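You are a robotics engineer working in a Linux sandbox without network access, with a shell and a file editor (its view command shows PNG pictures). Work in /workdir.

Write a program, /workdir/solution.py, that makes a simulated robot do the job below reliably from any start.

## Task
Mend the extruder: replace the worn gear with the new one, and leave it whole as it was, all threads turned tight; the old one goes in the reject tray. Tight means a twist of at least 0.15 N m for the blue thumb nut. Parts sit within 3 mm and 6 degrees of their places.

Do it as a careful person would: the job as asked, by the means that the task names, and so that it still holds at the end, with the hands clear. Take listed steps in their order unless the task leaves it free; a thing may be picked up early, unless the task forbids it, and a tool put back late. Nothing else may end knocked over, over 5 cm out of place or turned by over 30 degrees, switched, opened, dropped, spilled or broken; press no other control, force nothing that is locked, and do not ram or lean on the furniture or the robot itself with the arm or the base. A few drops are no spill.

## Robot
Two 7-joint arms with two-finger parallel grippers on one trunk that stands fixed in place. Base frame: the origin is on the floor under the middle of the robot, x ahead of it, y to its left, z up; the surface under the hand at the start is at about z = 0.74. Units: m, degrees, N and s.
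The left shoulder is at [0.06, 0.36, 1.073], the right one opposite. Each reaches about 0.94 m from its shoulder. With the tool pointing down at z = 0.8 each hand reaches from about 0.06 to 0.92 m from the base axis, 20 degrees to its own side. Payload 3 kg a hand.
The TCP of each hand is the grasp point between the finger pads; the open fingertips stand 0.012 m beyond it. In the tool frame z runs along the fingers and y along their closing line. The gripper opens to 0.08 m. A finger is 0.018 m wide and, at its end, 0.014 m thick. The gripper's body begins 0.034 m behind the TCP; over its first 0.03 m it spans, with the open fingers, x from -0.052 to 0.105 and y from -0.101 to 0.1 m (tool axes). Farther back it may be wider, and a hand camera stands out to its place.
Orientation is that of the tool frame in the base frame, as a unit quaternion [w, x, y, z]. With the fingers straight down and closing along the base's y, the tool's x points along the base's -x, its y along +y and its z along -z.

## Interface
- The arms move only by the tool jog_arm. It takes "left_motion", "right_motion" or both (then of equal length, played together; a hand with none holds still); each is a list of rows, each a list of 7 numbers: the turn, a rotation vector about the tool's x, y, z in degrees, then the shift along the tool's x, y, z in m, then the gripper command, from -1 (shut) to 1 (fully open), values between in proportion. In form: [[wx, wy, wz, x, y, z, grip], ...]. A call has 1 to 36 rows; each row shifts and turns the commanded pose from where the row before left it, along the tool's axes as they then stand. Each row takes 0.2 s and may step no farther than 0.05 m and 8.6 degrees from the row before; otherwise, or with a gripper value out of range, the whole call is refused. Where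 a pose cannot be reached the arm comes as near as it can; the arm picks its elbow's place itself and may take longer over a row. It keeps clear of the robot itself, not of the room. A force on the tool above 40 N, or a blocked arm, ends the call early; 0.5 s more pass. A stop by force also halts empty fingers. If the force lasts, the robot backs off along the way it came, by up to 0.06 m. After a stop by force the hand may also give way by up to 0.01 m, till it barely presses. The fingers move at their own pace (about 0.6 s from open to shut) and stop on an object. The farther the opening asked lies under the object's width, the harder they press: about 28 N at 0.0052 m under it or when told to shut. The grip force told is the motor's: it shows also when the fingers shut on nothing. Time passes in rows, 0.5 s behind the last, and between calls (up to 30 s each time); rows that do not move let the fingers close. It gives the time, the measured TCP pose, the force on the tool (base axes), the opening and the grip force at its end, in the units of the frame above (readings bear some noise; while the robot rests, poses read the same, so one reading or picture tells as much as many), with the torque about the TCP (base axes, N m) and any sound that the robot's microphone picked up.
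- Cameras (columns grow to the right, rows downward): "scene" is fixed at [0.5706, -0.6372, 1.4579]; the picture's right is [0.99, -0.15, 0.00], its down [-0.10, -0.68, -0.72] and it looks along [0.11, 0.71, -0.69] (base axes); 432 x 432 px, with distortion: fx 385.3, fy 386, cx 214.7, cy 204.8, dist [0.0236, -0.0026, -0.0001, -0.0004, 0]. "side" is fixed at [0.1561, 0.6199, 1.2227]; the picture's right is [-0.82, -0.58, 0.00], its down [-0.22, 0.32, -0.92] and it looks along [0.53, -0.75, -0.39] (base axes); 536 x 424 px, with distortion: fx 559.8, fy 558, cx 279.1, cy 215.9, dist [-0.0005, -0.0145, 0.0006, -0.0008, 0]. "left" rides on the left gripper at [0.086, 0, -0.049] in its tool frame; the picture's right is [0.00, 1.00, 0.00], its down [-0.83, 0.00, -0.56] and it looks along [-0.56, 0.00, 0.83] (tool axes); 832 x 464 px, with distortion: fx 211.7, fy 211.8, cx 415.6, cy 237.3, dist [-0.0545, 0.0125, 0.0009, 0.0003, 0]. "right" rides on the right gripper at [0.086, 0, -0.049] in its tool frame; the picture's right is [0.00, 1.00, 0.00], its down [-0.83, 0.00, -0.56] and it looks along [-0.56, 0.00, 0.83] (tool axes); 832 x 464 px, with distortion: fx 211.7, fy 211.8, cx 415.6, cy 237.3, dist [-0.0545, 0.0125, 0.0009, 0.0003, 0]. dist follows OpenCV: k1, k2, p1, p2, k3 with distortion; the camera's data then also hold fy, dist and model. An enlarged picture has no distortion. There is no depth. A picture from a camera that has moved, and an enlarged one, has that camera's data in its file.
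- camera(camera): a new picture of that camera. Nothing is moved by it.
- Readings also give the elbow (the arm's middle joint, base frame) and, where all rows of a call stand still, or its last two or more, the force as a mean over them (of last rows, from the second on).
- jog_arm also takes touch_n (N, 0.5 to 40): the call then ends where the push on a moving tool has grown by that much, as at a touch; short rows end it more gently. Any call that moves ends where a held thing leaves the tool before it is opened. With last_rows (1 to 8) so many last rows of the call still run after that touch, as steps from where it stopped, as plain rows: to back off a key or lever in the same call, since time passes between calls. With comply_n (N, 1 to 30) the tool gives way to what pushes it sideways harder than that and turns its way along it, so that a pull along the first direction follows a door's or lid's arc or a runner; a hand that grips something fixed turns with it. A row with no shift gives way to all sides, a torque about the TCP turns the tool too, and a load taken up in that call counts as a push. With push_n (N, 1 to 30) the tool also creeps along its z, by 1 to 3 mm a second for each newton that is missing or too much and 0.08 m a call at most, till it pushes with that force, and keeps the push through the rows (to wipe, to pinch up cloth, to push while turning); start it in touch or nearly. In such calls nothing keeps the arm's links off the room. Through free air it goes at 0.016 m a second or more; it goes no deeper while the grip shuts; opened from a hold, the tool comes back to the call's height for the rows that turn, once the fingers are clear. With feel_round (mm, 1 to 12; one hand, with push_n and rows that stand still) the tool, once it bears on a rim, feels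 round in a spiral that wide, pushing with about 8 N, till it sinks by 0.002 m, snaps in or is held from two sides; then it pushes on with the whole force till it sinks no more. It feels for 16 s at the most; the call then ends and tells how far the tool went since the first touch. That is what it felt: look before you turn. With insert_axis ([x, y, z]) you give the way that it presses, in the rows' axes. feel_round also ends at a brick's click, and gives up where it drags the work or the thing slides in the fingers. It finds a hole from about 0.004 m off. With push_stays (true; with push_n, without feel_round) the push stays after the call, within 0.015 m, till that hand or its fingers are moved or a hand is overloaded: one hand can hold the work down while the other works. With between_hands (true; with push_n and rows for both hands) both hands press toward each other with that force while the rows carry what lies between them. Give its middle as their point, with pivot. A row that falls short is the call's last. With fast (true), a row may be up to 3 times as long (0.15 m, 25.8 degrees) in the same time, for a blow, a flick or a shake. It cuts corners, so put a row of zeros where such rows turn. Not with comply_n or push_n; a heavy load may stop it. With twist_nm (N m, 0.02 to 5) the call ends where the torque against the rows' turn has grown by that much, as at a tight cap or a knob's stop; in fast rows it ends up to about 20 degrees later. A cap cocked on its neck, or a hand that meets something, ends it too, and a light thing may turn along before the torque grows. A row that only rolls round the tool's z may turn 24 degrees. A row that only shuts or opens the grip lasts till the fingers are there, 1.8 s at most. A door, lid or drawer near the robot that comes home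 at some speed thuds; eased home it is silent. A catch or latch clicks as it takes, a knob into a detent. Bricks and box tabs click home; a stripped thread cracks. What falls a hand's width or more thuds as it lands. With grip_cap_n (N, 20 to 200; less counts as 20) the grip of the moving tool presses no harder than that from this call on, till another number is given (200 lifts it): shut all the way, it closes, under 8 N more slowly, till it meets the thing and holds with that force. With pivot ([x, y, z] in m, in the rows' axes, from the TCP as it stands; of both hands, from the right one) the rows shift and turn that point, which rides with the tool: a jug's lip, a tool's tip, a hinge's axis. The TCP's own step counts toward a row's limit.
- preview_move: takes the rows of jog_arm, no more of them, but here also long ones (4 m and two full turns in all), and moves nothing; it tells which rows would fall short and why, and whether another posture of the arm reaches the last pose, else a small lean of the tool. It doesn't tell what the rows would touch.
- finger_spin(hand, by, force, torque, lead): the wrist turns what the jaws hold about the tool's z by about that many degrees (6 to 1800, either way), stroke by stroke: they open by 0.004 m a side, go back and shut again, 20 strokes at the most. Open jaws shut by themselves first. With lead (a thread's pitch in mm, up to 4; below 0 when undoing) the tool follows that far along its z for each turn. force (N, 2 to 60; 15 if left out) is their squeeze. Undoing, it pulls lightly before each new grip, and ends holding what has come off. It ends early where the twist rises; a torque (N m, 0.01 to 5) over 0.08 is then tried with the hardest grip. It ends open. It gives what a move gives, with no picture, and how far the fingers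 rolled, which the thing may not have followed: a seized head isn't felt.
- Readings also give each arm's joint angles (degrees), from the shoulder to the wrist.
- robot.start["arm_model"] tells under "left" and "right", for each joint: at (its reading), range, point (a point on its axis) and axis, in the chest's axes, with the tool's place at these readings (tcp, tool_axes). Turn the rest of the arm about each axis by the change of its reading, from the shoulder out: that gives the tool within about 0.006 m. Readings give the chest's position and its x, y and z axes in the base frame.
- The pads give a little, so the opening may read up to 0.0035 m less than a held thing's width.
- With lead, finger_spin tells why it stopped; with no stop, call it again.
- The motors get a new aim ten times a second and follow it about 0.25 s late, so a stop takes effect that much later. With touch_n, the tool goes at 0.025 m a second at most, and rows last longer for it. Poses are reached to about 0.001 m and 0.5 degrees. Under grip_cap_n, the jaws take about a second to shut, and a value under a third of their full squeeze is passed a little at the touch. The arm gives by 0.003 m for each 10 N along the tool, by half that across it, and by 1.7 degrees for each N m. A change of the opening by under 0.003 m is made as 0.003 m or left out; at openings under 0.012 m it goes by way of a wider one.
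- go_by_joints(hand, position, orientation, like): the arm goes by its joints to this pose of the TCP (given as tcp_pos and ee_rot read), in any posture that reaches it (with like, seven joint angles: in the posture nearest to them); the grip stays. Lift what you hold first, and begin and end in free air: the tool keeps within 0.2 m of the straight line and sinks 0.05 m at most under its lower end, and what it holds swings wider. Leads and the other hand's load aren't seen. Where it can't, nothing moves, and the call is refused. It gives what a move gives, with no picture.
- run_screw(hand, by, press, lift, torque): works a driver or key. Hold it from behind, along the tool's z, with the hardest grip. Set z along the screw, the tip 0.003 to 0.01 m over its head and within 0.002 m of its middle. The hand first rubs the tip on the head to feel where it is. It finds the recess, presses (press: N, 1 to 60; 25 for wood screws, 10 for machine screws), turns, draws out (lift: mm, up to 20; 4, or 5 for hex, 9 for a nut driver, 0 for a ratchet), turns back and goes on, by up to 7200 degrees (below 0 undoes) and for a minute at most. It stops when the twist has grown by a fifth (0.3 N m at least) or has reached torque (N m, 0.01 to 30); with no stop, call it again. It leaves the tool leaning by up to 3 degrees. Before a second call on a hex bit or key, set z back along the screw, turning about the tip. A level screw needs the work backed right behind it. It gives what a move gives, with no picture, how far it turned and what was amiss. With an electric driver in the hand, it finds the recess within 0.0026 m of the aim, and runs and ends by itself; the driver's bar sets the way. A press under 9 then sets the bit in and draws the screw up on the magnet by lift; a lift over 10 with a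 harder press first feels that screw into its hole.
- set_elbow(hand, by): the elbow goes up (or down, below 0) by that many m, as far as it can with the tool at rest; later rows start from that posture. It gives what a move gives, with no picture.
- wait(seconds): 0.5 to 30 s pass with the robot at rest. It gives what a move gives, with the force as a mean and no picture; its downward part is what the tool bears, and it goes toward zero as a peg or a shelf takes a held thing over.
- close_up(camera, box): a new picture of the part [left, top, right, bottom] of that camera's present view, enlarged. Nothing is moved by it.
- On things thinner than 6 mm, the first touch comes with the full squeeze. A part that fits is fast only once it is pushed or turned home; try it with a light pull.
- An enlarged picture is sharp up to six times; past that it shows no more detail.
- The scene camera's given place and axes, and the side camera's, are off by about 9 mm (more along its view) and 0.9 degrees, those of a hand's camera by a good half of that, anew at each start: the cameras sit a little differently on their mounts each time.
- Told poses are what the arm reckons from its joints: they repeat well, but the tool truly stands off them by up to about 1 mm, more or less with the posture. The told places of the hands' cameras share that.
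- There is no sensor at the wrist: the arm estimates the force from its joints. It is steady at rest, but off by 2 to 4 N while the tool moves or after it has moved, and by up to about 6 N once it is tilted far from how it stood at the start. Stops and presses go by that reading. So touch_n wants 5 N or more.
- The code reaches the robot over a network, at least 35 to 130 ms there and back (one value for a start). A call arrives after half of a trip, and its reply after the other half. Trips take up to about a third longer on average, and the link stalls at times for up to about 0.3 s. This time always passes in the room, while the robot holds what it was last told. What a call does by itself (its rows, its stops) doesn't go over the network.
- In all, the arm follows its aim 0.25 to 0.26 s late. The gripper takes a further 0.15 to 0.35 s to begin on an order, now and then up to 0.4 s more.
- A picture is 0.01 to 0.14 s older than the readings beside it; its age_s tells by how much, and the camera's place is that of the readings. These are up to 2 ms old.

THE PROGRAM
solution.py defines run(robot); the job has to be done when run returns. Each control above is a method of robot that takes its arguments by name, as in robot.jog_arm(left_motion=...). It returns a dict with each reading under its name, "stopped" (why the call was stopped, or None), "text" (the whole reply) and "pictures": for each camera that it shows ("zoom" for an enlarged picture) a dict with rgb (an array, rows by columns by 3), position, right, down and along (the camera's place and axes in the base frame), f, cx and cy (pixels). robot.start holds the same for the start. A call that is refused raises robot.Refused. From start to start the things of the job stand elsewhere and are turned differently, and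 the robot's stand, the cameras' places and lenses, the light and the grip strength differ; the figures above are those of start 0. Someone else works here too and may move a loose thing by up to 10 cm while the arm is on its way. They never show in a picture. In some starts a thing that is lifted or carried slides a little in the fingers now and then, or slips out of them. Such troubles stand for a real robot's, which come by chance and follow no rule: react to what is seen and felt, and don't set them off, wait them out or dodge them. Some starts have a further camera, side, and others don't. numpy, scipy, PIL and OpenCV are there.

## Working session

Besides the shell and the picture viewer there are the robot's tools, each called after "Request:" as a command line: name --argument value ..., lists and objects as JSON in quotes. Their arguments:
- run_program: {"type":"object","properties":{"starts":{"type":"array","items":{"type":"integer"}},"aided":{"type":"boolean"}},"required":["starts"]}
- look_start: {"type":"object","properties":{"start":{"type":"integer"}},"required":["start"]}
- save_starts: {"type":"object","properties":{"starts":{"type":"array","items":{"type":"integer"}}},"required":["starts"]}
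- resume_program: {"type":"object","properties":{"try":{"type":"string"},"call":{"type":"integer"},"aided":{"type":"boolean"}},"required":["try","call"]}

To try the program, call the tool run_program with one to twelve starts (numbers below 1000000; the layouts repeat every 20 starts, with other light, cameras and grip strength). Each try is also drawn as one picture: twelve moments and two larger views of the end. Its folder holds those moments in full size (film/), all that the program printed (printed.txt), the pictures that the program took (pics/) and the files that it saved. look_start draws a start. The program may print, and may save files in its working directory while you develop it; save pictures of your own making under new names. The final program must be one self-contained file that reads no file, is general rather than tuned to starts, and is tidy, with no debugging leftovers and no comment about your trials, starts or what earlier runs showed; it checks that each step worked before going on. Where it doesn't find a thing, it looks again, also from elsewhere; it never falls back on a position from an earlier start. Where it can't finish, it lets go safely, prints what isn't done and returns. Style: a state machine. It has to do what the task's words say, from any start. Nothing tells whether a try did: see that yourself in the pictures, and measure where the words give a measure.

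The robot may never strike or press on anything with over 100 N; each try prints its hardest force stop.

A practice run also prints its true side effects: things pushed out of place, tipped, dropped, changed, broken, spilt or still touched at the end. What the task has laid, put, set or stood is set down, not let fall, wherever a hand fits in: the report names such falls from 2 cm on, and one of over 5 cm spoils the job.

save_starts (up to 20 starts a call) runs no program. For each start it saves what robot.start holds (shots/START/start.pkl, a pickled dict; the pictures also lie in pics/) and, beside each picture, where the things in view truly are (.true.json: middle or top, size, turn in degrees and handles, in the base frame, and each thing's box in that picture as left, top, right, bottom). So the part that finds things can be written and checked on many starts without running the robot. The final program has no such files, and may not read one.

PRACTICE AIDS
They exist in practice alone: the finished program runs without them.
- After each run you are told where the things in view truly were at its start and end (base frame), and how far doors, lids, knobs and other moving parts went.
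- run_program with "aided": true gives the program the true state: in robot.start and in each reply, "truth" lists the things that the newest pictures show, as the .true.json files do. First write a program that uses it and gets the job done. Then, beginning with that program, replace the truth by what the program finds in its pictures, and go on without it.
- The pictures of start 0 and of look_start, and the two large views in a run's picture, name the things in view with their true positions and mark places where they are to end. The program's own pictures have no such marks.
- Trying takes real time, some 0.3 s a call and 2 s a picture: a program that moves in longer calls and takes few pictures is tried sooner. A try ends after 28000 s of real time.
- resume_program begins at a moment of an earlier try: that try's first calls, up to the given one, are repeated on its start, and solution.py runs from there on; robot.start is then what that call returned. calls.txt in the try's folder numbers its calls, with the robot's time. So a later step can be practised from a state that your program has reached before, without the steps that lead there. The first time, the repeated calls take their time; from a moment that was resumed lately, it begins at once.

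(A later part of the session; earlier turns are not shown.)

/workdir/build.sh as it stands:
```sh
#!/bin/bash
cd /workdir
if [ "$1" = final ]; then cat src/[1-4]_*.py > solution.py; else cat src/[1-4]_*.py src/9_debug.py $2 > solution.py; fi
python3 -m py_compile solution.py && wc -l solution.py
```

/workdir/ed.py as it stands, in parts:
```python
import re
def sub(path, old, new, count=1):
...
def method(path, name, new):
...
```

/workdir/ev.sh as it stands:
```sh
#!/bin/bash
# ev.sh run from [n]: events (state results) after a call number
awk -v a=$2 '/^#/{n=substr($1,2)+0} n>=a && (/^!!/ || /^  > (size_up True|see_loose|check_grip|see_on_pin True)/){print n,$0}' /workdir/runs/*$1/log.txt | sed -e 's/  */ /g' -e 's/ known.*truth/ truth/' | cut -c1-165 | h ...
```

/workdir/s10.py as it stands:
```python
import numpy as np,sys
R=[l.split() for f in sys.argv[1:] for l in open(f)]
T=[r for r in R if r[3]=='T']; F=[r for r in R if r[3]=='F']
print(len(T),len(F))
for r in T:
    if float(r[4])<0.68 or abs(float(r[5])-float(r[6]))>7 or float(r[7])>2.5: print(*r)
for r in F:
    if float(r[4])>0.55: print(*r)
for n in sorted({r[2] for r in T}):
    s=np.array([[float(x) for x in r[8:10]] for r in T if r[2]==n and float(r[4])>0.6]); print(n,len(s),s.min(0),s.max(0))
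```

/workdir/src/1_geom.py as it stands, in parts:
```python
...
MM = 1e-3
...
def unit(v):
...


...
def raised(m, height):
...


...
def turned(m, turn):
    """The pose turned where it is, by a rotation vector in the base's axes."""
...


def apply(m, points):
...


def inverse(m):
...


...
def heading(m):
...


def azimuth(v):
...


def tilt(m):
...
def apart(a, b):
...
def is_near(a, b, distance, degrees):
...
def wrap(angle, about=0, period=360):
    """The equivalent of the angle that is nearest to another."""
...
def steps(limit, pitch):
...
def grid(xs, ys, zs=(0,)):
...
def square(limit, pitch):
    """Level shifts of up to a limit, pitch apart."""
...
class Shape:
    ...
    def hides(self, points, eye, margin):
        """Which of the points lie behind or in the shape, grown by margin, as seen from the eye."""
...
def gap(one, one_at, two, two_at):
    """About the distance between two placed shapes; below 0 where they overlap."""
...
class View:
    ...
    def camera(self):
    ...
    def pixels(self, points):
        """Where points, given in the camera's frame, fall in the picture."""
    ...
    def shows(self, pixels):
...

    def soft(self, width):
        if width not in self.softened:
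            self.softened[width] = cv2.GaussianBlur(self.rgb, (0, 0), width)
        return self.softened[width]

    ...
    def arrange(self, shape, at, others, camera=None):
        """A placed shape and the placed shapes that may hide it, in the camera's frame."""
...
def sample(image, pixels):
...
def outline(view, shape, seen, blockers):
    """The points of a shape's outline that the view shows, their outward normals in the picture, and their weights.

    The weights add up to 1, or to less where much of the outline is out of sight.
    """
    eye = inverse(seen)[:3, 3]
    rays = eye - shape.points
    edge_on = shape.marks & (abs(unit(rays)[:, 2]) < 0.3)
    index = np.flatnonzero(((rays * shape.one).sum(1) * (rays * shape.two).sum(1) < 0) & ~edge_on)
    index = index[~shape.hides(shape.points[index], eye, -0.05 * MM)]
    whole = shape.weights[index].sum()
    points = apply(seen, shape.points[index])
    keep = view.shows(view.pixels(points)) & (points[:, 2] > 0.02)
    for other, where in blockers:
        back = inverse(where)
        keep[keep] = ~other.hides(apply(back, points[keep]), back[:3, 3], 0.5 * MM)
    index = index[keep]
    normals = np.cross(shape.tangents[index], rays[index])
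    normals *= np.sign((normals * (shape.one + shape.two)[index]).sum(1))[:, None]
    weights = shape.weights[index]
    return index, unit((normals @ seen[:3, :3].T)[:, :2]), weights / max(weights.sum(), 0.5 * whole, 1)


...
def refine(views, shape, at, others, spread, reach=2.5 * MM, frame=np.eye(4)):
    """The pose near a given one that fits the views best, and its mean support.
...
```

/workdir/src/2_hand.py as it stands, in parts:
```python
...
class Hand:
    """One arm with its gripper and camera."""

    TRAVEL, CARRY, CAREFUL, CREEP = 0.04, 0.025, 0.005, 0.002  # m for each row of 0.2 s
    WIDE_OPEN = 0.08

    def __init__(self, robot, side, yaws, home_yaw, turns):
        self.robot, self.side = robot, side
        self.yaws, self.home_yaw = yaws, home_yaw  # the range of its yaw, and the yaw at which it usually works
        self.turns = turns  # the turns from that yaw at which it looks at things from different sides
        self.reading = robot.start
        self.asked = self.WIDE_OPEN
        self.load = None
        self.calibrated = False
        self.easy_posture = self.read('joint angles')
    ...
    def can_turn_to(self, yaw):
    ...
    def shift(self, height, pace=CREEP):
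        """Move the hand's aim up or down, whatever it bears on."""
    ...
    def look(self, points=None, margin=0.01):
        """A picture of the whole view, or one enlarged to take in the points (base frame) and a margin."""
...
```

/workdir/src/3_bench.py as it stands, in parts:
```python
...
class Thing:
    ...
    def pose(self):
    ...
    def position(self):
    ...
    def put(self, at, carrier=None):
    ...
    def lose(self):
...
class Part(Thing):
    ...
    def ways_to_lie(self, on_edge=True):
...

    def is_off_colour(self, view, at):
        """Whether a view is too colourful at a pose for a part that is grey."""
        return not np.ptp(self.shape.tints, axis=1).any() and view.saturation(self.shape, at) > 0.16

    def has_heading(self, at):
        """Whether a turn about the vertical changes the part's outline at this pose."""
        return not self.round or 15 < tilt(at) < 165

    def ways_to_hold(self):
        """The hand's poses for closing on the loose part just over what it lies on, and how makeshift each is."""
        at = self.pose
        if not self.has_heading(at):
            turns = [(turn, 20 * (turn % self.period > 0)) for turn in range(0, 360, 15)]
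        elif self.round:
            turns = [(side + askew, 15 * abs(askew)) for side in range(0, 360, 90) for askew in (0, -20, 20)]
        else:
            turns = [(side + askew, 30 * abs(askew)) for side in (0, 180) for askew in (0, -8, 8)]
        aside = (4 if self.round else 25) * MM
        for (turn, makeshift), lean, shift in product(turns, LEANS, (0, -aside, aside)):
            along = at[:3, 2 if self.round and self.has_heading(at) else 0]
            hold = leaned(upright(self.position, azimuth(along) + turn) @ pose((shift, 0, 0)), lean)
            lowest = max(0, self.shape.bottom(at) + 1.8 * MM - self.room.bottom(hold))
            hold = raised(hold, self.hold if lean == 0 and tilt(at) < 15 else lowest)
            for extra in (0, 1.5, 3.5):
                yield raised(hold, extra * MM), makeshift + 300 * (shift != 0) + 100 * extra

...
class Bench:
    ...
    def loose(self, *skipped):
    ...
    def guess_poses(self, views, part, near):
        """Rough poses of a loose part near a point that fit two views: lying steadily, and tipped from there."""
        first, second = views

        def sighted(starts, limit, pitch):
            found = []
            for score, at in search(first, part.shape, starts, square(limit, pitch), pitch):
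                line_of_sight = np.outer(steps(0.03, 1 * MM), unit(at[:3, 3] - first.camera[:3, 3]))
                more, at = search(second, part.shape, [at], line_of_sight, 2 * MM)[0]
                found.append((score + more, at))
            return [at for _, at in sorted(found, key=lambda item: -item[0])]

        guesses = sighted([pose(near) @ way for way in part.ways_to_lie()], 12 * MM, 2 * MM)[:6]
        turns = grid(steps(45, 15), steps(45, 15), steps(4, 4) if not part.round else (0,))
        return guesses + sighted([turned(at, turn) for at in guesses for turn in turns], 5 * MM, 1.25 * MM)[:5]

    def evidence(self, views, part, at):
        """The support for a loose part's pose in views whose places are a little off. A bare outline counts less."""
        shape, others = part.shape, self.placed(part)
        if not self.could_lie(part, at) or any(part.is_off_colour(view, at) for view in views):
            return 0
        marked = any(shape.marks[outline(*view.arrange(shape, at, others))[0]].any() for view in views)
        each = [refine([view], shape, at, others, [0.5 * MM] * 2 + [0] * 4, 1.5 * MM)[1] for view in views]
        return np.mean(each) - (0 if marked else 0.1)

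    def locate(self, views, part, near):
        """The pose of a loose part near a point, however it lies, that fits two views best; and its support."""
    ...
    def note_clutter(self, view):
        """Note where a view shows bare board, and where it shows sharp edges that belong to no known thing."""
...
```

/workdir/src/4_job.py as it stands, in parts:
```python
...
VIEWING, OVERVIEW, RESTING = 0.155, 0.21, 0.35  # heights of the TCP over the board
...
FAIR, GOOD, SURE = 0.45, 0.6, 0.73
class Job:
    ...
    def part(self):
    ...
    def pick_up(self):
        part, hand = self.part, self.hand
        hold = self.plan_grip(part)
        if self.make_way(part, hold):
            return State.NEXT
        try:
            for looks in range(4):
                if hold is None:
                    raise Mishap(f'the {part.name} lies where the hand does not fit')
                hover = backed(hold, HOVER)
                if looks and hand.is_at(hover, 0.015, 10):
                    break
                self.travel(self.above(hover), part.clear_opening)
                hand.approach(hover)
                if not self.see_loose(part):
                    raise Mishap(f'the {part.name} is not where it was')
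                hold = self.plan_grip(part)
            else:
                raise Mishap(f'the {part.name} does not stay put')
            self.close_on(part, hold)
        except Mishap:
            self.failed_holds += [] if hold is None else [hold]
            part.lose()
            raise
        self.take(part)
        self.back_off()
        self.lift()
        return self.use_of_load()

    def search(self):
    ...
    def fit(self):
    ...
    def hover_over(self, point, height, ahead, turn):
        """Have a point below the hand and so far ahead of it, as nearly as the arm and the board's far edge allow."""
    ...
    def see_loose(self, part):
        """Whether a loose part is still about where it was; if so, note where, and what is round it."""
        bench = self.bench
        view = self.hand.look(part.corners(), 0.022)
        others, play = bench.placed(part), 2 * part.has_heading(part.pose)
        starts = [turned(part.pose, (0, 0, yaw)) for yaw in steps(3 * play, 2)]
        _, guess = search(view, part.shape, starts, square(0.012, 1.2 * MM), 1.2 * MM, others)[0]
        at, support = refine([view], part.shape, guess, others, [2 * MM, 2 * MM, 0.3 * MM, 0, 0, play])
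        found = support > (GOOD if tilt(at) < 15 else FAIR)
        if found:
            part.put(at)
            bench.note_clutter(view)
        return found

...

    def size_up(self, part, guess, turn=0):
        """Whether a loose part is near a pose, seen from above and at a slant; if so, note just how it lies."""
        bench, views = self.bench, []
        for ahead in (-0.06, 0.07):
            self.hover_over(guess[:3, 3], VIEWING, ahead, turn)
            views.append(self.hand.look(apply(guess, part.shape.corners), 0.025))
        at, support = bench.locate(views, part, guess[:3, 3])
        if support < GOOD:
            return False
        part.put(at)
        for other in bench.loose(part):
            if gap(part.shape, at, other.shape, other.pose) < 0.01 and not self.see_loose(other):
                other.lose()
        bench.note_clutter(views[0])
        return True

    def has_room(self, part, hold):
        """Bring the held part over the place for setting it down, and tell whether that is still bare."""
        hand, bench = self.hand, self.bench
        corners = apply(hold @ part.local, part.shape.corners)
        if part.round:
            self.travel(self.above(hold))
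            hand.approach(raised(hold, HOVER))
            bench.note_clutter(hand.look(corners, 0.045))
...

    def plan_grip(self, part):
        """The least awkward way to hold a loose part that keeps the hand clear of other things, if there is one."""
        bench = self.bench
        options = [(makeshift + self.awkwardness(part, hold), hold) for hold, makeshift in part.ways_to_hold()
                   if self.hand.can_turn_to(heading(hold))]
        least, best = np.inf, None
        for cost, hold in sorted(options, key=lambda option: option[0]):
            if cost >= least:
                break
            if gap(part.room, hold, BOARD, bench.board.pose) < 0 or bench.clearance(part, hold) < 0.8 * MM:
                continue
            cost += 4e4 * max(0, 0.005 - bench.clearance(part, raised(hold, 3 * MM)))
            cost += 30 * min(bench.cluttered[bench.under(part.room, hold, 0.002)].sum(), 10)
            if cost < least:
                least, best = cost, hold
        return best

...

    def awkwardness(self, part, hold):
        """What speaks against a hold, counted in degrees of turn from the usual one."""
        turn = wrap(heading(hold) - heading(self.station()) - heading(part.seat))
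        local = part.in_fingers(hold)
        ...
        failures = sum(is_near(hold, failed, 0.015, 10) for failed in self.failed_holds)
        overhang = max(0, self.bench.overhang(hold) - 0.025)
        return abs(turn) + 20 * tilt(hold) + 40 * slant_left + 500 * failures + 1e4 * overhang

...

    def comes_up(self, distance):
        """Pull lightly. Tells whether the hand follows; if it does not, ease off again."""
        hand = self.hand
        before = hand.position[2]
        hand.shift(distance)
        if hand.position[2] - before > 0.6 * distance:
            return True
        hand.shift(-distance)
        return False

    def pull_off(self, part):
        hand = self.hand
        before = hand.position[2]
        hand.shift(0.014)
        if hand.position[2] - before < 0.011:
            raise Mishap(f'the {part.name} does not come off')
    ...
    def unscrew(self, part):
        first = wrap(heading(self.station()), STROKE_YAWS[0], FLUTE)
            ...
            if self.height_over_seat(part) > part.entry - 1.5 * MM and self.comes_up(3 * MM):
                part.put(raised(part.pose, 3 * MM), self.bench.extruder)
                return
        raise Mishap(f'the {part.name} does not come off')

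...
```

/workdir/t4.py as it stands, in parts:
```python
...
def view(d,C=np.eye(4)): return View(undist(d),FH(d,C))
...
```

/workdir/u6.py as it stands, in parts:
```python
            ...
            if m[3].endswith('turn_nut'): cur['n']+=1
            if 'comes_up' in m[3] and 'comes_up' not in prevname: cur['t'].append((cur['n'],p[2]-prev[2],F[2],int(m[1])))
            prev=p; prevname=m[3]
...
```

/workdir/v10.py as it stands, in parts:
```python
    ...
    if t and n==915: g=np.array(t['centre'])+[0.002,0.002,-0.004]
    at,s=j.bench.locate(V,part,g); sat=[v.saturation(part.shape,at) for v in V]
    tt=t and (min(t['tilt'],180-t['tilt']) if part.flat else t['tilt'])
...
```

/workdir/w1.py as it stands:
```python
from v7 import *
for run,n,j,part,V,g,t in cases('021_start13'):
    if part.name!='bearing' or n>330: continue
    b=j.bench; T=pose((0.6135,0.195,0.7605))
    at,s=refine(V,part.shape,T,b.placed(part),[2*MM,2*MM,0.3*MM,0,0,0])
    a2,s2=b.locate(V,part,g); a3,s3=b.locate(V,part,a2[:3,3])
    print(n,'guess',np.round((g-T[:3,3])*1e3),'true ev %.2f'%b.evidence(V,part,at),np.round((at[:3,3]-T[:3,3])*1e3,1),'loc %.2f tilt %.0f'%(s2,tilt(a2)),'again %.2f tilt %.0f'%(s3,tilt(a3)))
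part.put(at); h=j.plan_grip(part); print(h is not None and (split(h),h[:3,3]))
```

```bash
cd /workdir && cp -r src src_021 && python3 - <<'EOF'
from ed import *
# pull test
method(J,'comes_up','''
    def comes_up(self, distance):
        """Pull lightly, and once more if in doubt. Tells whether the hand follows freely; if not, ease off again."""
        hand = self.hand
        before = hand.position[2]
        for pulled in (distance, 2 * distance):
            hand.shift(distance)
            ease = hand.position[2] - before + hand.GIVE * hand.push
            if ease > 0.6 * pulled:
                return True
            if ease < 0:
                break
        hand.shift(-pulled)
        return False
''')
sub(H,'''    WIDE_OPEN = 0.08
''','''    WIDE_OPEN = 0.08
    GIVE = 0.3 * MM  # how far the arm yields to each newton along the tool
''')
sub(J,'''                part.put(raised(part.pose, 3 * MM), self.bench.extruder)
                return''','''                part.put(raised(self.hand.pose, -part.hold), self.bench.extruder)
                return''')
# hysteresis of the planned hold
sub(J,'''                hold = self.plan_grip(part)
            else:''','''                hold = self.plan_grip(part, hold)
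            else:''')
sub(J,'''    def plan_grip(self, part):
        """The least awkward way to hold a loose part that keeps the hand clear of other things, if there is one."""
        bench = self.bench
        options = [(makeshift + self.awkwardness(part, hold), hold) for hold, makeshift in part.ways_to_hold()
                   if self.hand.can_turn_to(heading(hold))]''','''    def plan_grip(self, part, planned=None):
        """The least awkward way to hold a loose part that keeps the hand clear of other things, if there is one."""
        bench = self.bench
        options = [(makeshift + self.awkwardness(part, hold, planned), hold) for hold, makeshift in part.ways_to_hold()
                   if self.hand.can_turn_to(heading(hold))]''')
sub(J,'''    def awkwardness(self, part, hold):''','''    def awkwardness(self, part, hold, planned):''')
sub(J,'''        overhang = max(0, self.bench.overhang(hold) - 0.025)
        return abs(turn) + 20 * tilt(hold) + 40 * slant_left + 500 * failures + 1e4 * overhang''','''        change_of_plan = planned is not None and not is_near(hold, planned, 0.015, 10)
        overhang = max(0, self.bench.overhang(hold) - 0.025)
        return abs(turn) + 20 * tilt(hold) + 40 * slant_left + 500 * (failures + change_of_plan) + 1e4 * overhang''')
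# colour of the visible share only
method(G,'saturation','''
    def saturation(self, shape, at, others):
        """How far from grey the picture mostly is inside a placed shape, where nothing hides that."""
        _, _, seen, blockers = self.arrange(shape, at, others)
        points = apply(seen, 0.75 * shape.points)
        colours = sample(self.soft(1.0), self.pixels(points)[None])[0][self.in_sight(points, blockers)]
        return np.median(np.ptp(colours, axis=1) / (colours.max(axis=1) + 30)) if len(colours) else 0
''')
sub(G,'''    def soft(self, width):''','''    def in_sight(self, points, blockers):
        """Which points lie in the picture and behind none of the placed shapes, all in the camera's frame."""
        seen = self.shows(self.pixels(points)) & (points[:, 2] > 0.02)
        for shape, where in blockers:
            back = inverse(where)
            seen[seen] = ~shape.hides(apply(back, points[seen]), back[:3, 3], 0.5 * MM)
        return seen

    def soft(self, width):''')
sub(G,'''    points = apply(seen, shape.points[index])
    keep = view.shows(view.pixels(points)) & (points[:, 2] > 0.02)
    for other, where in blockers:
        back = inverse(where)
        keep[keep] = ~other.hides(apply(back, points[keep]), back[:3, 3], 0.5 * MM)
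    index = index[keep]
''','''    index = index[view.in_sight(apply(seen, shape.points[index]), blockers)]
''')
sub(B,'''    def is_off_colour(self, view, at):
        """Whether a view is too colourful at a pose for a part that is grey."""
        return not np.ptp(self.shape.tints, axis=1).any() and view.saturation(self.shape, at) > 0.16''','''    def is_off_colour(self, view, at, others=()):
        """Whether a view is too colourful at a pose for a part that is grey."""
        return not np.ptp(self.shape.tints, axis=1).any() and view.saturation(self.shape, at, others) > 0.16''')
sub(B,'''any(part.is_off_colour(view, at) for view in views)''','''any(part.is_off_colour(view, at, others) for view in views)''')
sub(B,'''for way in part.ways_to_lie()], 12 * MM, 2 * MM)[:6]''','''for way in part.ways_to_lie()], 20 * MM, 2 * MM)[:6]''')
EOF
sed -i 's/v.saturation(part.shape,at)/v.saturation(part.shape,at,j.bench.placed(part))/' v10.py
python3 w1.py; nproc; ls my/*.txt 2>/dev/null
```

```text
196 guess [-14.  15.  -9.] true ev 0.96 [0.1 0.2 0.4] loc 0.93 tilt 0 again 0.93 tilt 0
212 guess [ 0. -3. -9.] true ev 0.97 [ 0.1 -0.3  0.1] loc 0.96 tilt 0 again 0.61 tilt 90
224 guess [-14.  16.  -9.] true ev 0.96 [0.  0.4 0.2] loc 0.93 tilt 0 again 0.96 tilt 0
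240 guess [-1. -2. -9.] true ev 0.96 [-0.1  0.2  0.1] loc 0.96 tilt 0 again 0.96 tilt 0
252 guess [-14.  16.  -9.] true ev 0.97 [0.2 0.4 0.1] loc 0.97 tilt 0 again 0.97 tilt 0
268 guess [-1. -2. -9.] true ev 0.99 [0.1 0.2 0.1] loc 0.98 tilt 0 again 0.99 tilt 0
280 guess [-16.  17.  -9.] true ev 0.96 [0.2 0.1 0.3] loc 0.99 tilt 0 again 1.00 tilt 0
284 guess [33. 16. -9.] true ev 0.76 [0.3 0.1 0. ] loc 0.16 tilt 90 again 0.41 tilt 90
290 guess [ 6.  1. -9.] true ev 0.95 [0.2 0.2 0. ] loc 0.62 tilt 90 again 0.41 tilt 90
294 guess [  7. -80.  -9.] true ev -0.10 [0. 0. 0.] loc 0.00 tilt 90 again 0.54 tilt 82
298 guess [ 15. -18.  -9.] true ev 0.68 [ 0.   0.  -0.1] loc 0.16 tilt 90 again 0.42 tilt 90
304 guess [-15.  18.  -9.] true ev 0.97 [0.2 0.3 0.3] loc 0.97 tilt 0 again 0.97 tilt 0
323 guess [  13. -116.   -9.] true ev -0.10 [0. 0. 0.] loc 0.33 tilt 90 again 0.33 tilt 90
((np.float64(-30.000000000000036), array([  0., -33.,   0.])), array([0.61, 0.2 , 0.78]))
2
my/v1a.txt
my/v1b.txt
```

```bash
cd /workdir && python3 - <<'EOF'
from ed import *
method(B,'guess_poses','''
    def guess_poses(self, views, part, near):
        """Rough poses of a loose part near a point that fit two views: lying steadily, and tipped from there."""
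        def sighted(starts, limit, pitch, orders):
            found = []
            for first, second in orders:
                for score, at in search(first, part.shape, starts, square(limit, pitch), pitch):
                    line_of_sight = np.outer(steps(0.03, 1 * MM), unit(at[:3, 3] - first.camera[:3, 3]))
                    more, at = search(second, part.shape, [at], line_of_sight, 2 * MM)[0]
                    found.append((score + more, at))
            return [at for _, at in sorted(found, key=lambda item: -item[0])]

        guesses = sighted([pose(near) @ way for way in part.ways_to_lie()], 20 * MM, 2 * MM, (views, views[::-1]))[:8]
        turns = grid(steps(45, 15), steps(45, 15), steps(4, 4) if not part.round else (0,))
        tipped = [turned(at, turn) for at in guesses for turn in turns]
        return guesses + sighted(tipped, 5 * MM, 1.25 * MM, [views])[:5]
''')
EOF
time python3 w1.py; rm -f my/n1.txt my/n2.txt
(OMP_NUM_THREADS=1 timeout 3000 python3 v10.py my/n1.txt '020*' > /dev/null 2>&1 &) ; (OMP_NUM_THREADS=1 timeout 3000 python3 v10.py my/n2.txt '021*' '017*' >/dev/null 2>&1 &)
```

```text
196 guess [-14.  15.  -9.] true ev 0.96 [0.1 0.2 0.4] loc 0.93 tilt 0 again 0.96 tilt 0
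212 guess [ 0. -3. -9.] true ev 0.97 [ 0.1 -0.3  0.1] loc 0.97 tilt 0 again 0.97 tilt 0
224 guess [-14.  16.  -9.] true ev 0.96 [0.  0.4 0.2] loc 0.70 tilt 90 again 0.96 tilt 0
240 guess [-1. -2. -9.] true ev 0.96 [-0.1  0.2  0.1] loc 0.96 tilt 0 again 0.96 tilt 0
252 guess [-14.  16.  -9.] true ev 0.97 [0.2 0.4 0.1] loc 0.97 tilt 0 again 0.97 tilt 0
268 guess [-1. -2. -9.] true ev 0.99 [0.1 0.2 0.1] loc 0.98 tilt 0 again 0.99 tilt 0
280 guess [-16.  17.  -9.] true ev 0.96 [0.2 0.1 0.3] loc 0.99 tilt 0 again 1.00 tilt 0
284 guess [33. 16. -9.] true ev 0.76 [0.3 0.1 0. ] loc 0.23 tilt 90 again 0.36 tilt 90
290 guess [ 6.  1. -9.] true ev 0.95 [0.2 0.2 0. ] loc 0.86 tilt 1 again 0.85 tilt 1
294 guess [  7. -80.  -9.] true ev -0.10 [0. 0. 0.] loc 0.00 tilt 90 again 0.54 tilt 83
298 guess [ 15. -18.  -9.] true ev 0.68 [ 0.   0.  -0.1] loc 0.70 tilt 0 again 0.70 tilt 0
304 guess [-15.  18.  -9.] true ev 0.97 [0.2 0.3 0.3] loc 0.97 tilt 0 again 0.97 tilt 0
323 guess [  13. -116.   -9.] true ev -0.10 [0. 0. 0.] loc 0.33 tilt 90 again 0.33 tilt 90
((np.float64(-30.000000000000036), array([  0., -33.,   0.])), array([0.61, 0.2 , 0.78]))
real	1m27.280s
user	2m3.079s
sys	0m0.268s
```

```bash
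cd /workdir && ./ev.sh 021_start5 400 70 | cut -c1-150
```

```text
557 > size_up True bearing at [ 574. -152.9 765.7] truth []
560 > see_loose True bearing at [ 578.3 -150.1 765.7] truth []
564 !! pick_up Mishap the fingers did not close on the bearing
646 > see_loose True thumb nut err [0.2 1.4 0.4] yaw -89.8/-5.0 tilt 0.0/0 at [0.699, 0.3, 0.755]
646 > size_up True bearing err [ 0.3 1. -0.1] yaw 43.5/-47.0 tilt 90.0/90 at [0.705, 0.273, 0.759]
649 > see_loose True bearing err [-0.2 0.5 -0. ] yaw 45.3/-47.0 tilt 90.0/90 at [0.705, 0.273, 0.759]
653 > see_loose True bearing err [-3.8 8. -0.1] yaw 39.3/-47.0 tilt 90.0/90 at [0.705, 0.273, 0.759]
657 > see_loose True bearing err [-0.6 0.6 -0. ] yaw 44.4/-47.0 tilt 90.0/90 at [0.705, 0.273, 0.759]
661 > see_loose True bearing err [ 0.2 1.4 -0. ] yaw 44.8/-47.0 tilt 90.0/90 at [0.705, 0.273, 0.759]
661 !! pick_up Mishap the bearing does not stay put
908 > size_up True bearing at [672.2 69.5 813.1] truth []
914 > see_loose True bearing at [673.3 80.8 813.1] truth []
918 > see_loose False bearing at [673.3 80.8 813.1] truth []
918 !! pick_up Mishap the bearing is not where it was
1156 > size_up True bearing at [669.8 69.7 812.9] truth []
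1159 > see_loose False bearing at [669.8 69.7 812.9] truth []
1159 !! pick_up Mishap the bearing is not where it was
1300 > size_up True bearing at [673.1 68.8 803.5] truth []
1300 !! pick_up Mishap the bearing lies where the hand does not fit
1541 > size_up True bearing at [674.1 69.2 812.8] truth []
1544 > see_loose False bearing at [674.1 69.2 812.8] truth []
1544 !! pick_up Mishap the bearing is not where it was
1806 > size_up True bearing at [ 578.8 -125.8 762.8] truth []
1809 > see_loose True bearing at [ 580.7 -138.2 762.8] truth []
1813 > see_loose False bearing at [ 580.7 -138.2 762.8] truth []
1813 !! pick_up Mishap the bearing is not where it was
2036 !! size_up OutOfReach the left hand does not get to its aim
2122 !! search GiveUp the bearing was not found
```

```bash
cd /workdir && sleep 560; wc -l my/n1.txt my/n2.txt; pgrep -f v10.py
```

```text
  163 my/n1.txt
  188 my/n2.txt
  351 total
8060
8062
8063
8064
```

```bash
cd /workdir && python3 - <<'EOF'
from ed import *
method(J,'size_up','''
    def size_up(self, part, guess, turn=0):
        """Whether a loose part is near a pose, seen from above and at a slant; if so, note just how it lies."""
        hand, bench = self.hand, self.bench

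        def view_of(at, ahead, turn):
            self.hover_over(at[:3, 3], VIEWING, ahead, turn)
            return hand.look(apply(at, part.shape.corners), 0.025)

        from_above = view_of(guess, -0.06, turn)
        at, support = bench.locate([from_above, view_of(guess, 0.07, turn)], part, guess[:3, 3])
        if support > FAIR and part.is_on_edge(at):
            facing = wrap(azimuth(at[:3, 2]), np.mean(hand.yaws), 180) - hand.home_yaw
            at, support = bench.locate([from_above, view_of(at, 0.07, facing)], part, at[:3, 3])
        if support < GOOD:
            return False
        part.put(at)
        for other in bench.loose(part):
            if gap(part.shape, at, other.shape, other.pose) < 0.01 and not self.see_loose(other):
                other.lose()
        bench.note_clutter(from_above)
        return True
''')
sub(B,'''    def has_heading(self, at):
        """Whether a turn about the vertical changes the part's outline at this pose."""
        return not self.round or 15 < tilt(at) < 165
''','''    def is_on_edge(self, at):
        return self.round and 15 < tilt(at) < 165

    def has_heading(self, at):
        """Whether a turn about the vertical changes the part's outline at this pose."""
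        return not self.round or self.is_on_edge(at)
''')
sub(B,'''along = at[:3, 2 if self.round and self.has_heading(at) else 0]''','''along = at[:3, 2 if self.is_on_edge(at) else 0]''')
sub(B,'''        return np.mean(each) - (0 if marked else 0.1)''','''        return np.mean(each) - (0 if marked else 0.25)''')
sub(J,'''        at, support = refine([view], part.shape, guess, others, [2 * MM, 2 * MM, 0.3 * MM, 0, 0, play])
        found''','''        spread = [2 * MM, 2 * MM, 0.3 * MM, 0, 0, play]
        at, support = max((refine([view], part.shape, start, others, spread) for start in (part.pose, guess)),
                          key=lambda fit: fit[1] - 10 * apart(fit[0], part.pose))
        found''')
EOF
sleep 420; wc -l my/n1.txt my/n2.txt; pgrep -f v10.py; python3 s10.py my/n1.txt my/n2.txt | cut -c1-100 | head -70
```

```text
  275 my/n1.txt
  306 my/n2.txt
  581 total
8060
8062
8063
8064
257 324
020_start10 455 bearing T 0.67 90 90 0.6 0.04 0.05
020_start13 360 cover T 0.50 90 50 30.8 0.13 0.02
017_start15 232 thumb_nut T 0.58 39 0 22.9 0.34 0.40
017_start15 238 thumb_nut T 0.59 39 0 22.8 0.34 0.40
017_start15 352 thumb_nut T 0.57 39 0 23.3 0.33 0.41
020_start10 283 bearing F 0.56 None 90 0.0 0.03 0.03
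020_start10 313 bearing F 0.59 None 90 0.0 0.03 0.03
020_start10 417 bearing F 0.58 None 80 0.0 0.09 0.09
020_start10 433 bearing F 0.62 None 83 0.0 0.04 0.12
020_start10 862 bearing F 0.68 None 88 0.0 0.04 0.12
020_start10 927 bearing F 0.59 None 90 0.0 0.10 0.03
020_start10 997 bearing F 0.62 None 83 0.0 0.10 0.11
020_start10 1178 bearing F 0.72 None 81 0.0 0.04 0.05
020_start10 1252 bearing F 0.73 None 81 0.0 0.04 0.05
020_start15 213 thumb_nut F 0.56 None 90 0.0 0.40 0.25
020_start3 490 bearing F 0.57 None 54 0.0 0.05 0.04
020_start3 768 bearing F 0.58 None 90 0.0 0.16 0.13
021_start13 196 bearing F 0.93 None 0 0.0 0.04 0.04
021_start13 280 bearing F 0.99 None 0 0.0 0.04 0.04
021_start13 363 bearing F 0.97 None 0 0.0 0.04 0.04
021_start18 295 worn_gear F 0.57 None 90 0.0 0.32 0.33
021_start18 323 worn_gear F 0.57 None 90 0.0 0.32 0.34
021_start5 1136 bearing F 0.73 None 88 0.0 0.05 0.04
021_start5 1152 bearing F 0.69 None 90 0.0 0.04 0.05
021_start5 1537 bearing F 0.68 None 90 0.0 0.04 0.04
021_start5 1709 bearing F 0.63 None 85 0.0 0.07 0.07
021_start5 1802 bearing F 0.73 None 80 0.0 0.06 0.05
021_start9 437 bearing F 0.61 None 57 0.0 0.13 0.13
bearing 67 [0.03 0.03] [0.11 0.09]
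cover 14 [0.02 0.02] [0.03 0.03]
feed_wheel 65 [0.38 0.48] [0.71 0.65]
new_gear 28 [0.13 0.42] [0.58 0.57]
thumb_nut 54 [0.32 0.42] [0.63 0.59]
worn_gear 25 [0.31 0.26] [0.43 0.5 ]
```

```bash
cd /workdir && pkill -f v10.py; ./build.sh && python3 smoke.py 2>&1 | tail -3
```

```text
1893 solution.py
bearing -66 (array([-0.  ,  0.31,  0.01]), -120, 46, 'fall 4') 0.2s
bearing 102 (array([-0.03,  0.24,  0.02]), -60, -33, 'fall -0') 0.2s
bearing 20 (array([-0.01,  0.28,  0.01]), -60, -20, 'fall 6') 0.2s
```

Request:
run_program --starts '[52,53,54,55,56,57,58,59,60,61,62,63]' --aided true

```text
start 52: the program ran to its end; ended at 870 s after 571 calls; force stops 0; side effects: none; picture: runs/022_start52/film.png
truly, at the start (base frame, m): new gear middle [0.672, 0.179, 0.756], turned 93.0 degrees; extruder cover middle [0.635, 0.0, 0.83], turned -90.0 degrees; blue thumb nut middle [0.635, 0.046, 0.841], turned -90.0 degrees; blue thumb nut middle [0.635, -0.046, 0.841], turned -90.0 degrees; feed wheel middle [0.635, 0.0, 0.848], turned -90.0 degrees; worn gear middle [0.635, 0.0, 0.81], turned -90.0 degrees; scrap top [0.565, -0.24, 0.752], turned -90.0 degrees; reject tray middle [0.565, -0.24, 0.76], turned -90.0 degrees; extruder body middle [0.635, 0.0, 0.799], turned -90.0 degrees; extruder parts board middle [0.635, 0.0, 0.748], turned -90.0 degrees
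truly, at the end (base frame, m): new gear middle [0.636, 0.001, 0.81], turned 105.0 degrees; extruder cover middle [0.636, 0.001, 0.83], turned -91.0 degrees; blue thumb nut middle [0.636, 0.048, 0.841], turned 96.0 degrees; blue thumb nut middle [0.635, -0.044, 0.841], turned 141.0 degrees; feed wheel middle [0.635, 0.002, 0.848], turned -90.0 degrees; worn gear middle [0.566, -0.241, 0.76], turned -90.0 degrees; scrap top [0.566, -0.24, 0.752], turned -90.0 degrees; reject tray middle [0.566, -0.24, 0.76], turned -90.0 degrees
PARK: there is no bare place for the cover
FIT: the thumb nut slipped from the fingers
Done: the new gear is in, the extruder is whole and the worn gear is in the reject tray.

start 53: the program ran to its end; ended at 810 s after 525 calls; force stops 0; side effects: none; picture: runs/022_start53/film.png
truly, at the start (base frame, m): new gear middle [0.664, 0.392, 0.756], turned 124.0 degrees; extruder cover middle [0.635, 0.15, 0.83], turned -90.0 degrees; blue thumb nut middle [0.635, 0.196, 0.841], turned -90.0 degrees; blue thumb nut middle [0.635, 0.104, 0.841], turned -90.0 degrees; feed wheel middle [0.635, 0.15, 0.848], turned -90.0 degrees; worn gear middle [0.635, 0.15, 0.81], turned -90.0 degrees; scrap top [0.565, -0.09, 0.752], turned -90.0 degrees; reject tray middle [0.565, -0.09, 0.76], turned -90.0 degrees; extruder body middle [0.635, 0.15, 0.799], turned -90.0 degrees; extruder parts board middle [0.635, 0.15, 0.748], turned -90.0 degrees
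truly, at the end (base frame, m): new gear middle [0.635, 0.149, 0.81], turned 125.0 degrees; extruder cover middle [0.635, 0.149, 0.83], turned -92.0 degrees; blue thumb nut middle [0.636, 0.196, 0.841], turned 97.0 degrees; blue thumb nut middle [0.633, 0.104, 0.841], turned 105.0 degrees; feed wheel middle [0.634, 0.15, 0.848], turned -92.0 degrees; worn gear middle [0.565, -0.091, 0.76], turned -92.0 degrees; scrap top [0.565, -0.09, 0.752], turned -90.0 degrees
Done: the new gear is in, the extruder is whole and the worn gear is in the reject tray.

start 54: the program ran to its end; ended at 811 s after 529 calls; force stops 0; side effects: none; picture: runs/022_start54/film.png
truly, at the start (base frame, m): new gear middle [0.661, 0.264, 0.756], turned -45.0 degrees; extruder cover middle [0.685, 0.0, 0.83], turned -90.0 degrees; blue thumb nut middle [0.685, 0.046, 0.841], turned -90.0 degrees; blue thumb nut middle [0.685, -0.046, 0.841], turned -90.0 degrees; feed wheel middle [0.685, 0.0, 0.848], turned -90.0 degrees; worn gear middle [0.685, 0.0, 0.81], turned -90.0 degrees; scrap top [0.615, -0.24, 0.752], turned -90.0 degrees; reject tray middle [0.615, -0.24, 0.76], turned -90.0 degrees; extruder body middle [0.685, 0.0, 0.799], turned -90.0 degrees; extruder parts board middle [0.685, 0.0, 0.748], turned -90.0 degrees
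truly, at the end (base frame, m): new gear middle [0.685, 0.001, 0.81], turned -47.0 degrees; extruder cover middle [0.686, 0.001, 0.83], turned -92.0 degrees; blue thumb nut middle [0.687, 0.047, 0.841], turned 98.0 degrees; blue thumb nut middle [0.684, -0.045, 0.841], turned 103.0 degrees; feed wheel middle [0.685, 0.001, 0.848], turned -92.0 degrees; worn gear middle [0.616, -0.242, 0.76], turned -89.0 degrees; scrap top [0.615, -0.24, 0.752], turned -90.0 degrees; reject tray middle [0.615, -0.24, 0.76], turned -90.0 degrees
Done: the new gear is in, the extruder is whole and the worn gear is in the reject tray.

start 55: the program ran to its end; ended at 1057 s after 669 calls; force stops 0; side effects: none; picture: runs/022_start55/film.png
truly, at the start (base frame, m): new gear middle [0.641, 0.171, 0.756], turned -130.0 degrees; extruder cover middle [0.585, 0.0, 0.83], turned -90.0 degrees; blue thumb nut middle [0.585, 0.046, 0.841], turned -90.0 degrees; blue thumb nut middle [0.585, -0.046, 0.841], turned -90.0 degrees; feed wheel middle [0.585, 0.0, 0.848], turned -90.0 degrees; worn gear middle [0.585, 0.0, 0.81], turned -90.0 degrees; scrap top [0.515, -0.24, 0.752], turned -90.0 degrees; reject tray middle [0.515, -0.24, 0.76], turned -90.0 degrees; extruder body middle [0.585, 0.0, 0.799], turned -90.0 degrees; extruder parts board middle [0.585, 0.0, 0.748], turned -90.0 degrees; extruder leaflet middle [0.878, 0.09, 0.873], turned -86.0 degrees
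truly, at the end (base frame, m): new gear middle [0.587, 0.001, 0.81], turned -132.0 degrees; extruder cover middle [0.587, 0.001, 0.83], turned -92.0 degrees; blue thumb nut middle [0.589, 0.047, 0.841], turned 106.0 degrees; blue thumb nut middle [0.585, -0.045, 0.841], turned -34.0 degrees; feed wheel middle [0.587, 0.001, 0.848], turned -95.0 degrees; worn gear middle [0.516, -0.241, 0.76], turned -92.0 degrees; scrap top [0.515, -0.241, 0.752], turned -90.0 degrees; reject tray middle [0.515, -0.241, 0.76], turned -90.0 degrees
PARK: the feed wheel slipped from the fingers
PICK_UP: the thumb nut is not where it was
FIT: the thumb nut slipped from the fingers
FIT: the feed wheel sits badly in the fingers and is taken up anew
Done: the new gear is in, the extruder is whole and the worn gear is in the reject tray.

start 56: the program ran to its end; ended at 838 s after 532 calls; force stops 0; side effects: none; picture: runs/022_start56/film.png
truly, at the start (base frame, m): new gear middle [0.462, 0.307, 0.756], turned -108.0 degrees; extruder cover middle [0.485, 0.1, 0.83], turned -90.0 degrees; blue thumb nut middle [0.485, 0.146, 0.841], turned -90.0 degrees; blue thumb nut middle [0.485, 0.054, 0.841], turned -90.0 degrees; feed wheel middle [0.485, 0.1, 0.848], turned -90.0 degrees; worn gear middle [0.485, 0.1, 0.81], turned -90.0 degrees; scrap top [0.415, -0.14, 0.752], turned -90.0 degrees; reject tray middle [0.415, -0.14, 0.76], turned -90.0 degrees; extruder body middle [0.485, 0.1, 0.799], turned -90.0 degrees; extruder parts board middle [0.485, 0.1, 0.748], turned -90.0 degrees
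truly, at the end (base frame, m): new gear middle [0.484, 0.1, 0.81], turned -110.0 degrees; extruder cover middle [0.484, 0.099, 0.83], turned -91.0 degrees; blue thumb nut middle [0.485, 0.146, 0.841], turned 94.0 degrees; blue thumb nut middle [0.483, 0.054, 0.841], turned 94.0 degrees; feed wheel middle [0.484, 0.1, 0.848], turned -92.0 degrees; worn gear middle [0.415, -0.142, 0.76], turned -92.0 degrees; scrap top [0.415, -0.14, 0.752], turned -90.0 degrees; yellow cloth middle [0.659, -0.531, 0.761], its own corners [[0.602, -0.595, 0.741], [0.577, -0.528, 0.741], [0.732, -0.54, 0.741], [0.708, -0.645, 0.742]], 24% lying open; reject tray middle [0.415, -0.14, 0.76], turned -90.0 degrees; extruder body middle [0.484, 0.1, 0.799], turned -91.0 degrees
Done: the new gear is in, the extruder is whole and the worn gear is in the reject tray.

start 57: the program ran to its end; ended at 863 s after 550 calls; force stops 0; side effects: none; picture: runs/022_start57/film.png
truly, at the start (base frame, m): new gear middle [0.697, 0.157, 0.756], turned 5.0 degrees; extruder cover middle [0.635, 0.0, 0.83], turned -90.0 degrees; blue thumb nut middle [0.635, 0.046, 0.841], turned -90.0 degrees; blue thumb nut middle [0.635, -0.046, 0.841], turned -90.0 degrees; feed wheel middle [0.635, 0.0, 0.848], turned -90.0 degrees; worn gear middle [0.635, 0.0, 0.81], turned -90.0 degrees; scrap top [0.565, -0.24, 0.752], turned -90.0 degrees; extruder body middle [0.635, 0.0, 0.799], turned -90.0 degrees; extruder parts board middle [0.635, 0.0, 0.748], turned -90.0 degrees; reject tray middle [0.565, -0.24, 0.76], turned -90.0 degrees; extruder leaflet middle [0.936, 0.025, 0.873], turned -102.0 degrees
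truly, at the end (base frame, m): new gear middle [0.637, 0.004, 0.81], turned 8.0 degrees; extruder cover middle [0.637, 0.003, 0.83], turned -93.0 degrees; blue thumb nut middle [0.639, 0.05, 0.841], turned -26.0 degrees; blue thumb nut middle [0.634, -0.042, 0.841], turned 97.0 degrees; feed wheel middle [0.636, 0.004, 0.848], turned -97.0 degrees; worn gear middle [0.566, -0.24, 0.76], turned -76.0 degrees; scrap top [0.565, -0.241, 0.752], turned -90.0 degrees; reject tray middle [0.565, -0.241, 0.76], turned -90.0 degrees
PICK_UP: the feed wheel is not where it was
Done: the new gear is in, the extruder is whole and the worn gear is in the reject tray.

start 58: the program ran to its end; ended at 777 s after 515 calls; force stops 0; side effects: none; picture: runs/022_start58/film.png
truly, at the start (base frame, m): new gear middle [0.596, 0.37, 0.756], turned -152.0 degrees; extruder cover middle [0.635, 0.15, 0.83], turned -90.0 degrees; blue thumb nut middle [0.635, 0.196, 0.841], turned -90.0 degrees; blue thumb nut middle [0.635, 0.104, 0.841], turned -90.0 degrees; feed wheel middle [0.635, 0.15, 0.848], turned -90.0 degrees; worn gear middle [0.635, 0.15, 0.81], turned -90.0 degrees; scrap top [0.565, -0.09, 0.752], turned -90.0 degrees; reject tray middle [0.565, -0.09, 0.76], turned -90.0 degrees; extruder body middle [0.635, 0.15, 0.799], turned -90.0 degrees; extruder parts board middle [0.635, 0.15, 0.748], turned -90.0 degrees; extruder leaflet middle [0.939, 0.082, 0.873], turned -96.0 degrees
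truly, at the end (base frame, m): new gear middle [0.634, 0.151, 0.81], turned -152.0 degrees; extruder cover middle [0.635, 0.151, 0.83], turned -90.0 degrees; blue thumb nut middle [0.634, 0.197, 0.841], turned 105.0 degrees; blue thumb nut middle [0.634, 0.105, 0.841], turned 108.0 degrees; feed wheel middle [0.634, 0.151, 0.848], turned -90.0 degrees; worn gear middle [0.566, -0.09, 0.76], turned -90.0 degrees; scrap top [0.565, -0.09, 0.752], turned -90.0 degrees
Done: the new gear is in, the extruder is whole and the worn gear is in the reject tray.

start 59: the program ran to its end; ended at 858 s after 558 calls; force stops 0; side effects: none; picture: runs/022_start59/film.png
truly, at the start (base frame, m): new gear middle [0.594, 0.34, 0.756], turned -94.0 degrees; extruder cover middle [0.635, 0.15, 0.83], turned -90.0 degrees; blue thumb nut middle [0.635, 0.196, 0.841], turned -90.0 degrees; blue thumb nut middle [0.635, 0.104, 0.841], turned -90.0 degrees; feed wheel middle [0.635, 0.15, 0.848], turned -90.0 degrees; worn gear middle [0.635, 0.15, 0.81], turned -90.0 degrees; scrap top [0.565, -0.09, 0.752], turned -90.0 degrees; reject tray middle [0.565, -0.09, 0.76], turned -90.0 degrees; extruder body middle [0.635, 0.15, 0.799], turned -90.0 degrees; extruder parts board middle [0.635, 0.15, 0.748], turned -90.0 degrees
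truly, at the end (base frame, m): new gear middle [0.634, 0.151, 0.81], turned -63.0 degrees; extruder cover middle [0.635, 0.151, 0.83], turned -91.0 degrees; blue thumb nut middle [0.635, 0.197, 0.841], turned 96.0 degrees; blue thumb nut middle [0.633, 0.105, 0.841], turned 115.0 degrees; feed wheel middle [0.634, 0.151, 0.848], turned -91.0 degrees; worn gear middle [0.566, -0.091, 0.76], turned -90.0 degrees; scrap top [0.565, -0.09, 0.752], turned -90.0 degrees; extruder body middle [0.634, 0.151, 0.799], turned -91.0 degrees
FIT: the thumb nut sits badly in the fingers and is taken up anew
Done: the new gear is in, the extruder is whole and the worn gear is in the reject tray.

start 60: the program ran to its end; ended at 917 s after 590 calls; force stops 0; side effects: none; picture: runs/022_start60/film.png
truly, at the start (base frame, m): new gear middle [0.693, 0.276, 0.756], turned 31.0 degrees; extruder cover middle [0.685, 0.0, 0.83], turned -90.0 degrees; blue thumb nut middle [0.685, 0.046, 0.841], turned -90.0 degrees; blue thumb nut middle [0.685, -0.046, 0.841], turned -90.0 degrees; feed wheel middle [0.685, 0.0, 0.848], turned -90.0 degrees; worn gear middle [0.685, 0.0, 0.81], turned -90.0 degrees; scrap top [0.615, -0.24, 0.752], turned -90.0 degrees; reject tray middle [0.615, -0.24, 0.76], turned -90.0 degrees; extruder body middle [0.685, 0.0, 0.799], turned -90.0 degrees; extruder parts board middle [0.685, 0.0, 0.748], turned -90.0 degrees
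truly, at the end (base frame, m): new gear middle [0.685, -0.001, 0.81], turned -14.0 degrees; extruder cover middle [0.685, -0.001, 0.83], turned -90.0 degrees; blue thumb nut middle [0.685, 0.045, 0.841], turned 104.0 degrees; blue thumb nut middle [0.685, -0.047, 0.841], turned 99.0 degrees; feed wheel middle [0.685, -0.001, 0.848], turned -91.0 degrees; worn gear middle [0.616, -0.241, 0.76], turned -45.0 degrees; scrap top [0.615, -0.24, 0.752], turned -90.0 degrees; reject tray middle [0.615, -0.24, 0.76], turned -90.0 degrees
REJECT: the worn gear slipped from the fingers
PICK_UP: the thumb nut is not where it was
FIT: the thumb nut sits badly in the fingers and is taken up anew
Done: the new gear is in, the extruder is whole and the worn gear is in the reject tray.

start 61: the program ran to its end; ended at 869 s after 575 calls; force stops 0; side effects: none; picture: runs/022_start61/film.png
truly, at the start (base frame, m): new gear middle [0.622, 0.253, 0.756], turned 105.0 degrees; extruder cover middle [0.585, 0.05, 0.83], turned -90.0 degrees; blue thumb nut middle [0.585, 0.096, 0.841], turned -90.0 degrees; blue thumb nut middle [0.585, 0.004, 0.841], turned -90.0 degrees; feed wheel middle [0.585, 0.05, 0.848], turned -90.0 degrees; worn gear middle [0.585, 0.05, 0.81], turned -90.0 degrees; scrap top [0.556, -0.089, 0.752], turned -175.0 degrees; reject tray middle [0.556, -0.089, 0.76], turned -175.0 degrees; extruder body middle [0.585, 0.05, 0.799], turned -90.0 degrees; extruder parts board middle [0.585, 0.05, 0.748], turned -90.0 degrees
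truly, at the end (base frame, m): new gear middle [0.587, 0.052, 0.81], turned 40.0 degrees; extruder cover middle [0.588, 0.051, 0.83], turned -94.0 degrees; blue thumb nut middle [0.591, 0.097, 0.841], turned 93.0 degrees; blue thumb nut middle [0.584, 0.006, 0.841], turned 109.0 degrees; feed wheel middle [0.588, 0.051, 0.848], turned -94.0 degrees; worn gear middle [0.557, -0.09, 0.76], turned -88.0 degrees; scrap top [0.556, -0.089, 0.752], turned -175.0 degrees
PICK_UP: the thumb nut is not where it was
Done: the new gear is in, the extruder is whole and the worn gear is in the reject tray.

start 62: the program ran to its end; ended at 848 s after 562 calls; force stops 0; side effects: none; picture: runs/022_start62/film.png
truly, at the start (base frame, m): new gear middle [0.645, 0.184, 0.756], turned -171.0 degrees; extruder cover middle [0.635, -0.05, 0.83], turned -90.0 degrees; blue thumb nut middle [0.635, -0.004, 0.841], turned -90.0 degrees; blue thumb nut middle [0.635, -0.096, 0.841], turned -90.0 degrees; feed wheel middle [0.635, -0.05, 0.848], turned -90.0 degrees; worn gear middle [0.635, -0.05, 0.81], turned -90.0 degrees; scrap top [0.565, -0.29, 0.752], turned -90.0 degrees; reject tray middle [0.565, -0.29, 0.76], turned -90.0 degrees; extruder body middle [0.635, -0.05, 0.799], turned -90.0 degrees; extruder parts board middle [0.635, -0.05, 0.748], turned -90.0 degrees
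truly, at the end (base frame, m): new gear middle [0.635, -0.048, 0.81], turned 129.0 degrees; extruder cover middle [0.636, -0.048, 0.83], turned -91.0 degrees; blue thumb nut middle [0.636, -0.002, 0.841], turned 36.0 degrees; blue thumb nut middle [0.634, -0.094, 0.841], turned 98.0 degrees; feed wheel middle [0.635, -0.048, 0.848], turned -63.0 degrees; worn gear middle [0.566, -0.291, 0.76], turned -91.0 degrees; scrap top [0.565, -0.291, 0.752], turned -90.0 degrees; reject tray middle [0.565, -0.291, 0.76], turned -90.0 degrees
PICK_UP: the feed wheel is not where it was
Done: the new gear is in, the extruder is whole and the worn gear is in the reject tray.

start 63: the program ran to its end; ended at 823 s after 547 calls; force stops 0; side effects: none; picture: runs/022_start63/film.png
truly, at the start (base frame, m): new gear middle [0.567, 0.199, 0.756], turned -53.0 degrees; extruder cover middle [0.535, 0.0, 0.83], turned -90.0 degrees; blue thumb nut middle [0.535, 0.046, 0.841], turned -90.0 degrees; blue thumb nut middle [0.535, -0.046, 0.841], turned -90.0 degrees; feed wheel middle [0.535, 0.0, 0.848], turned -90.0 degrees; worn gear middle [0.535, 0.0, 0.81], turned -90.0 degrees; scrap top [0.529, -0.136, 0.752], turned -169.0 degrees; reject tray middle [0.529, -0.136, 0.76], turned -169.0 degrees; extruder body middle [0.535, 0.0, 0.799], turned -90.0 degrees; extruder parts board middle [0.535, 0.0, 0.748], turned -90.0 degrees
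truly, at the end (base frame, m): new gear middle [0.537, 0.0, 0.81], turned -92.0 degrees; extruder cover middle [0.537, 0.0, 0.83], turned -91.0 degrees; blue thumb nut middle [0.537, 0.046, 0.841], turned 114.0 degrees; blue thumb nut middle [0.536, -0.046, 0.841], turned 105.0 degrees; feed wheel middle [0.537, 0.0, 0.848], turned -90.0 degrees; worn gear middle [0.529, -0.136, 0.76], turned -88.0 degrees; scrap top [0.53, -0.136, 0.752], turned -169.0 degrees; reject tray middle [0.53, -0.136, 0.76], turned -169.0 degrees
PICK_UP: the new gear slipped from the fingers
Done: the new gear is in, the extruder is whole and the worn gear is in the reject tray.
```

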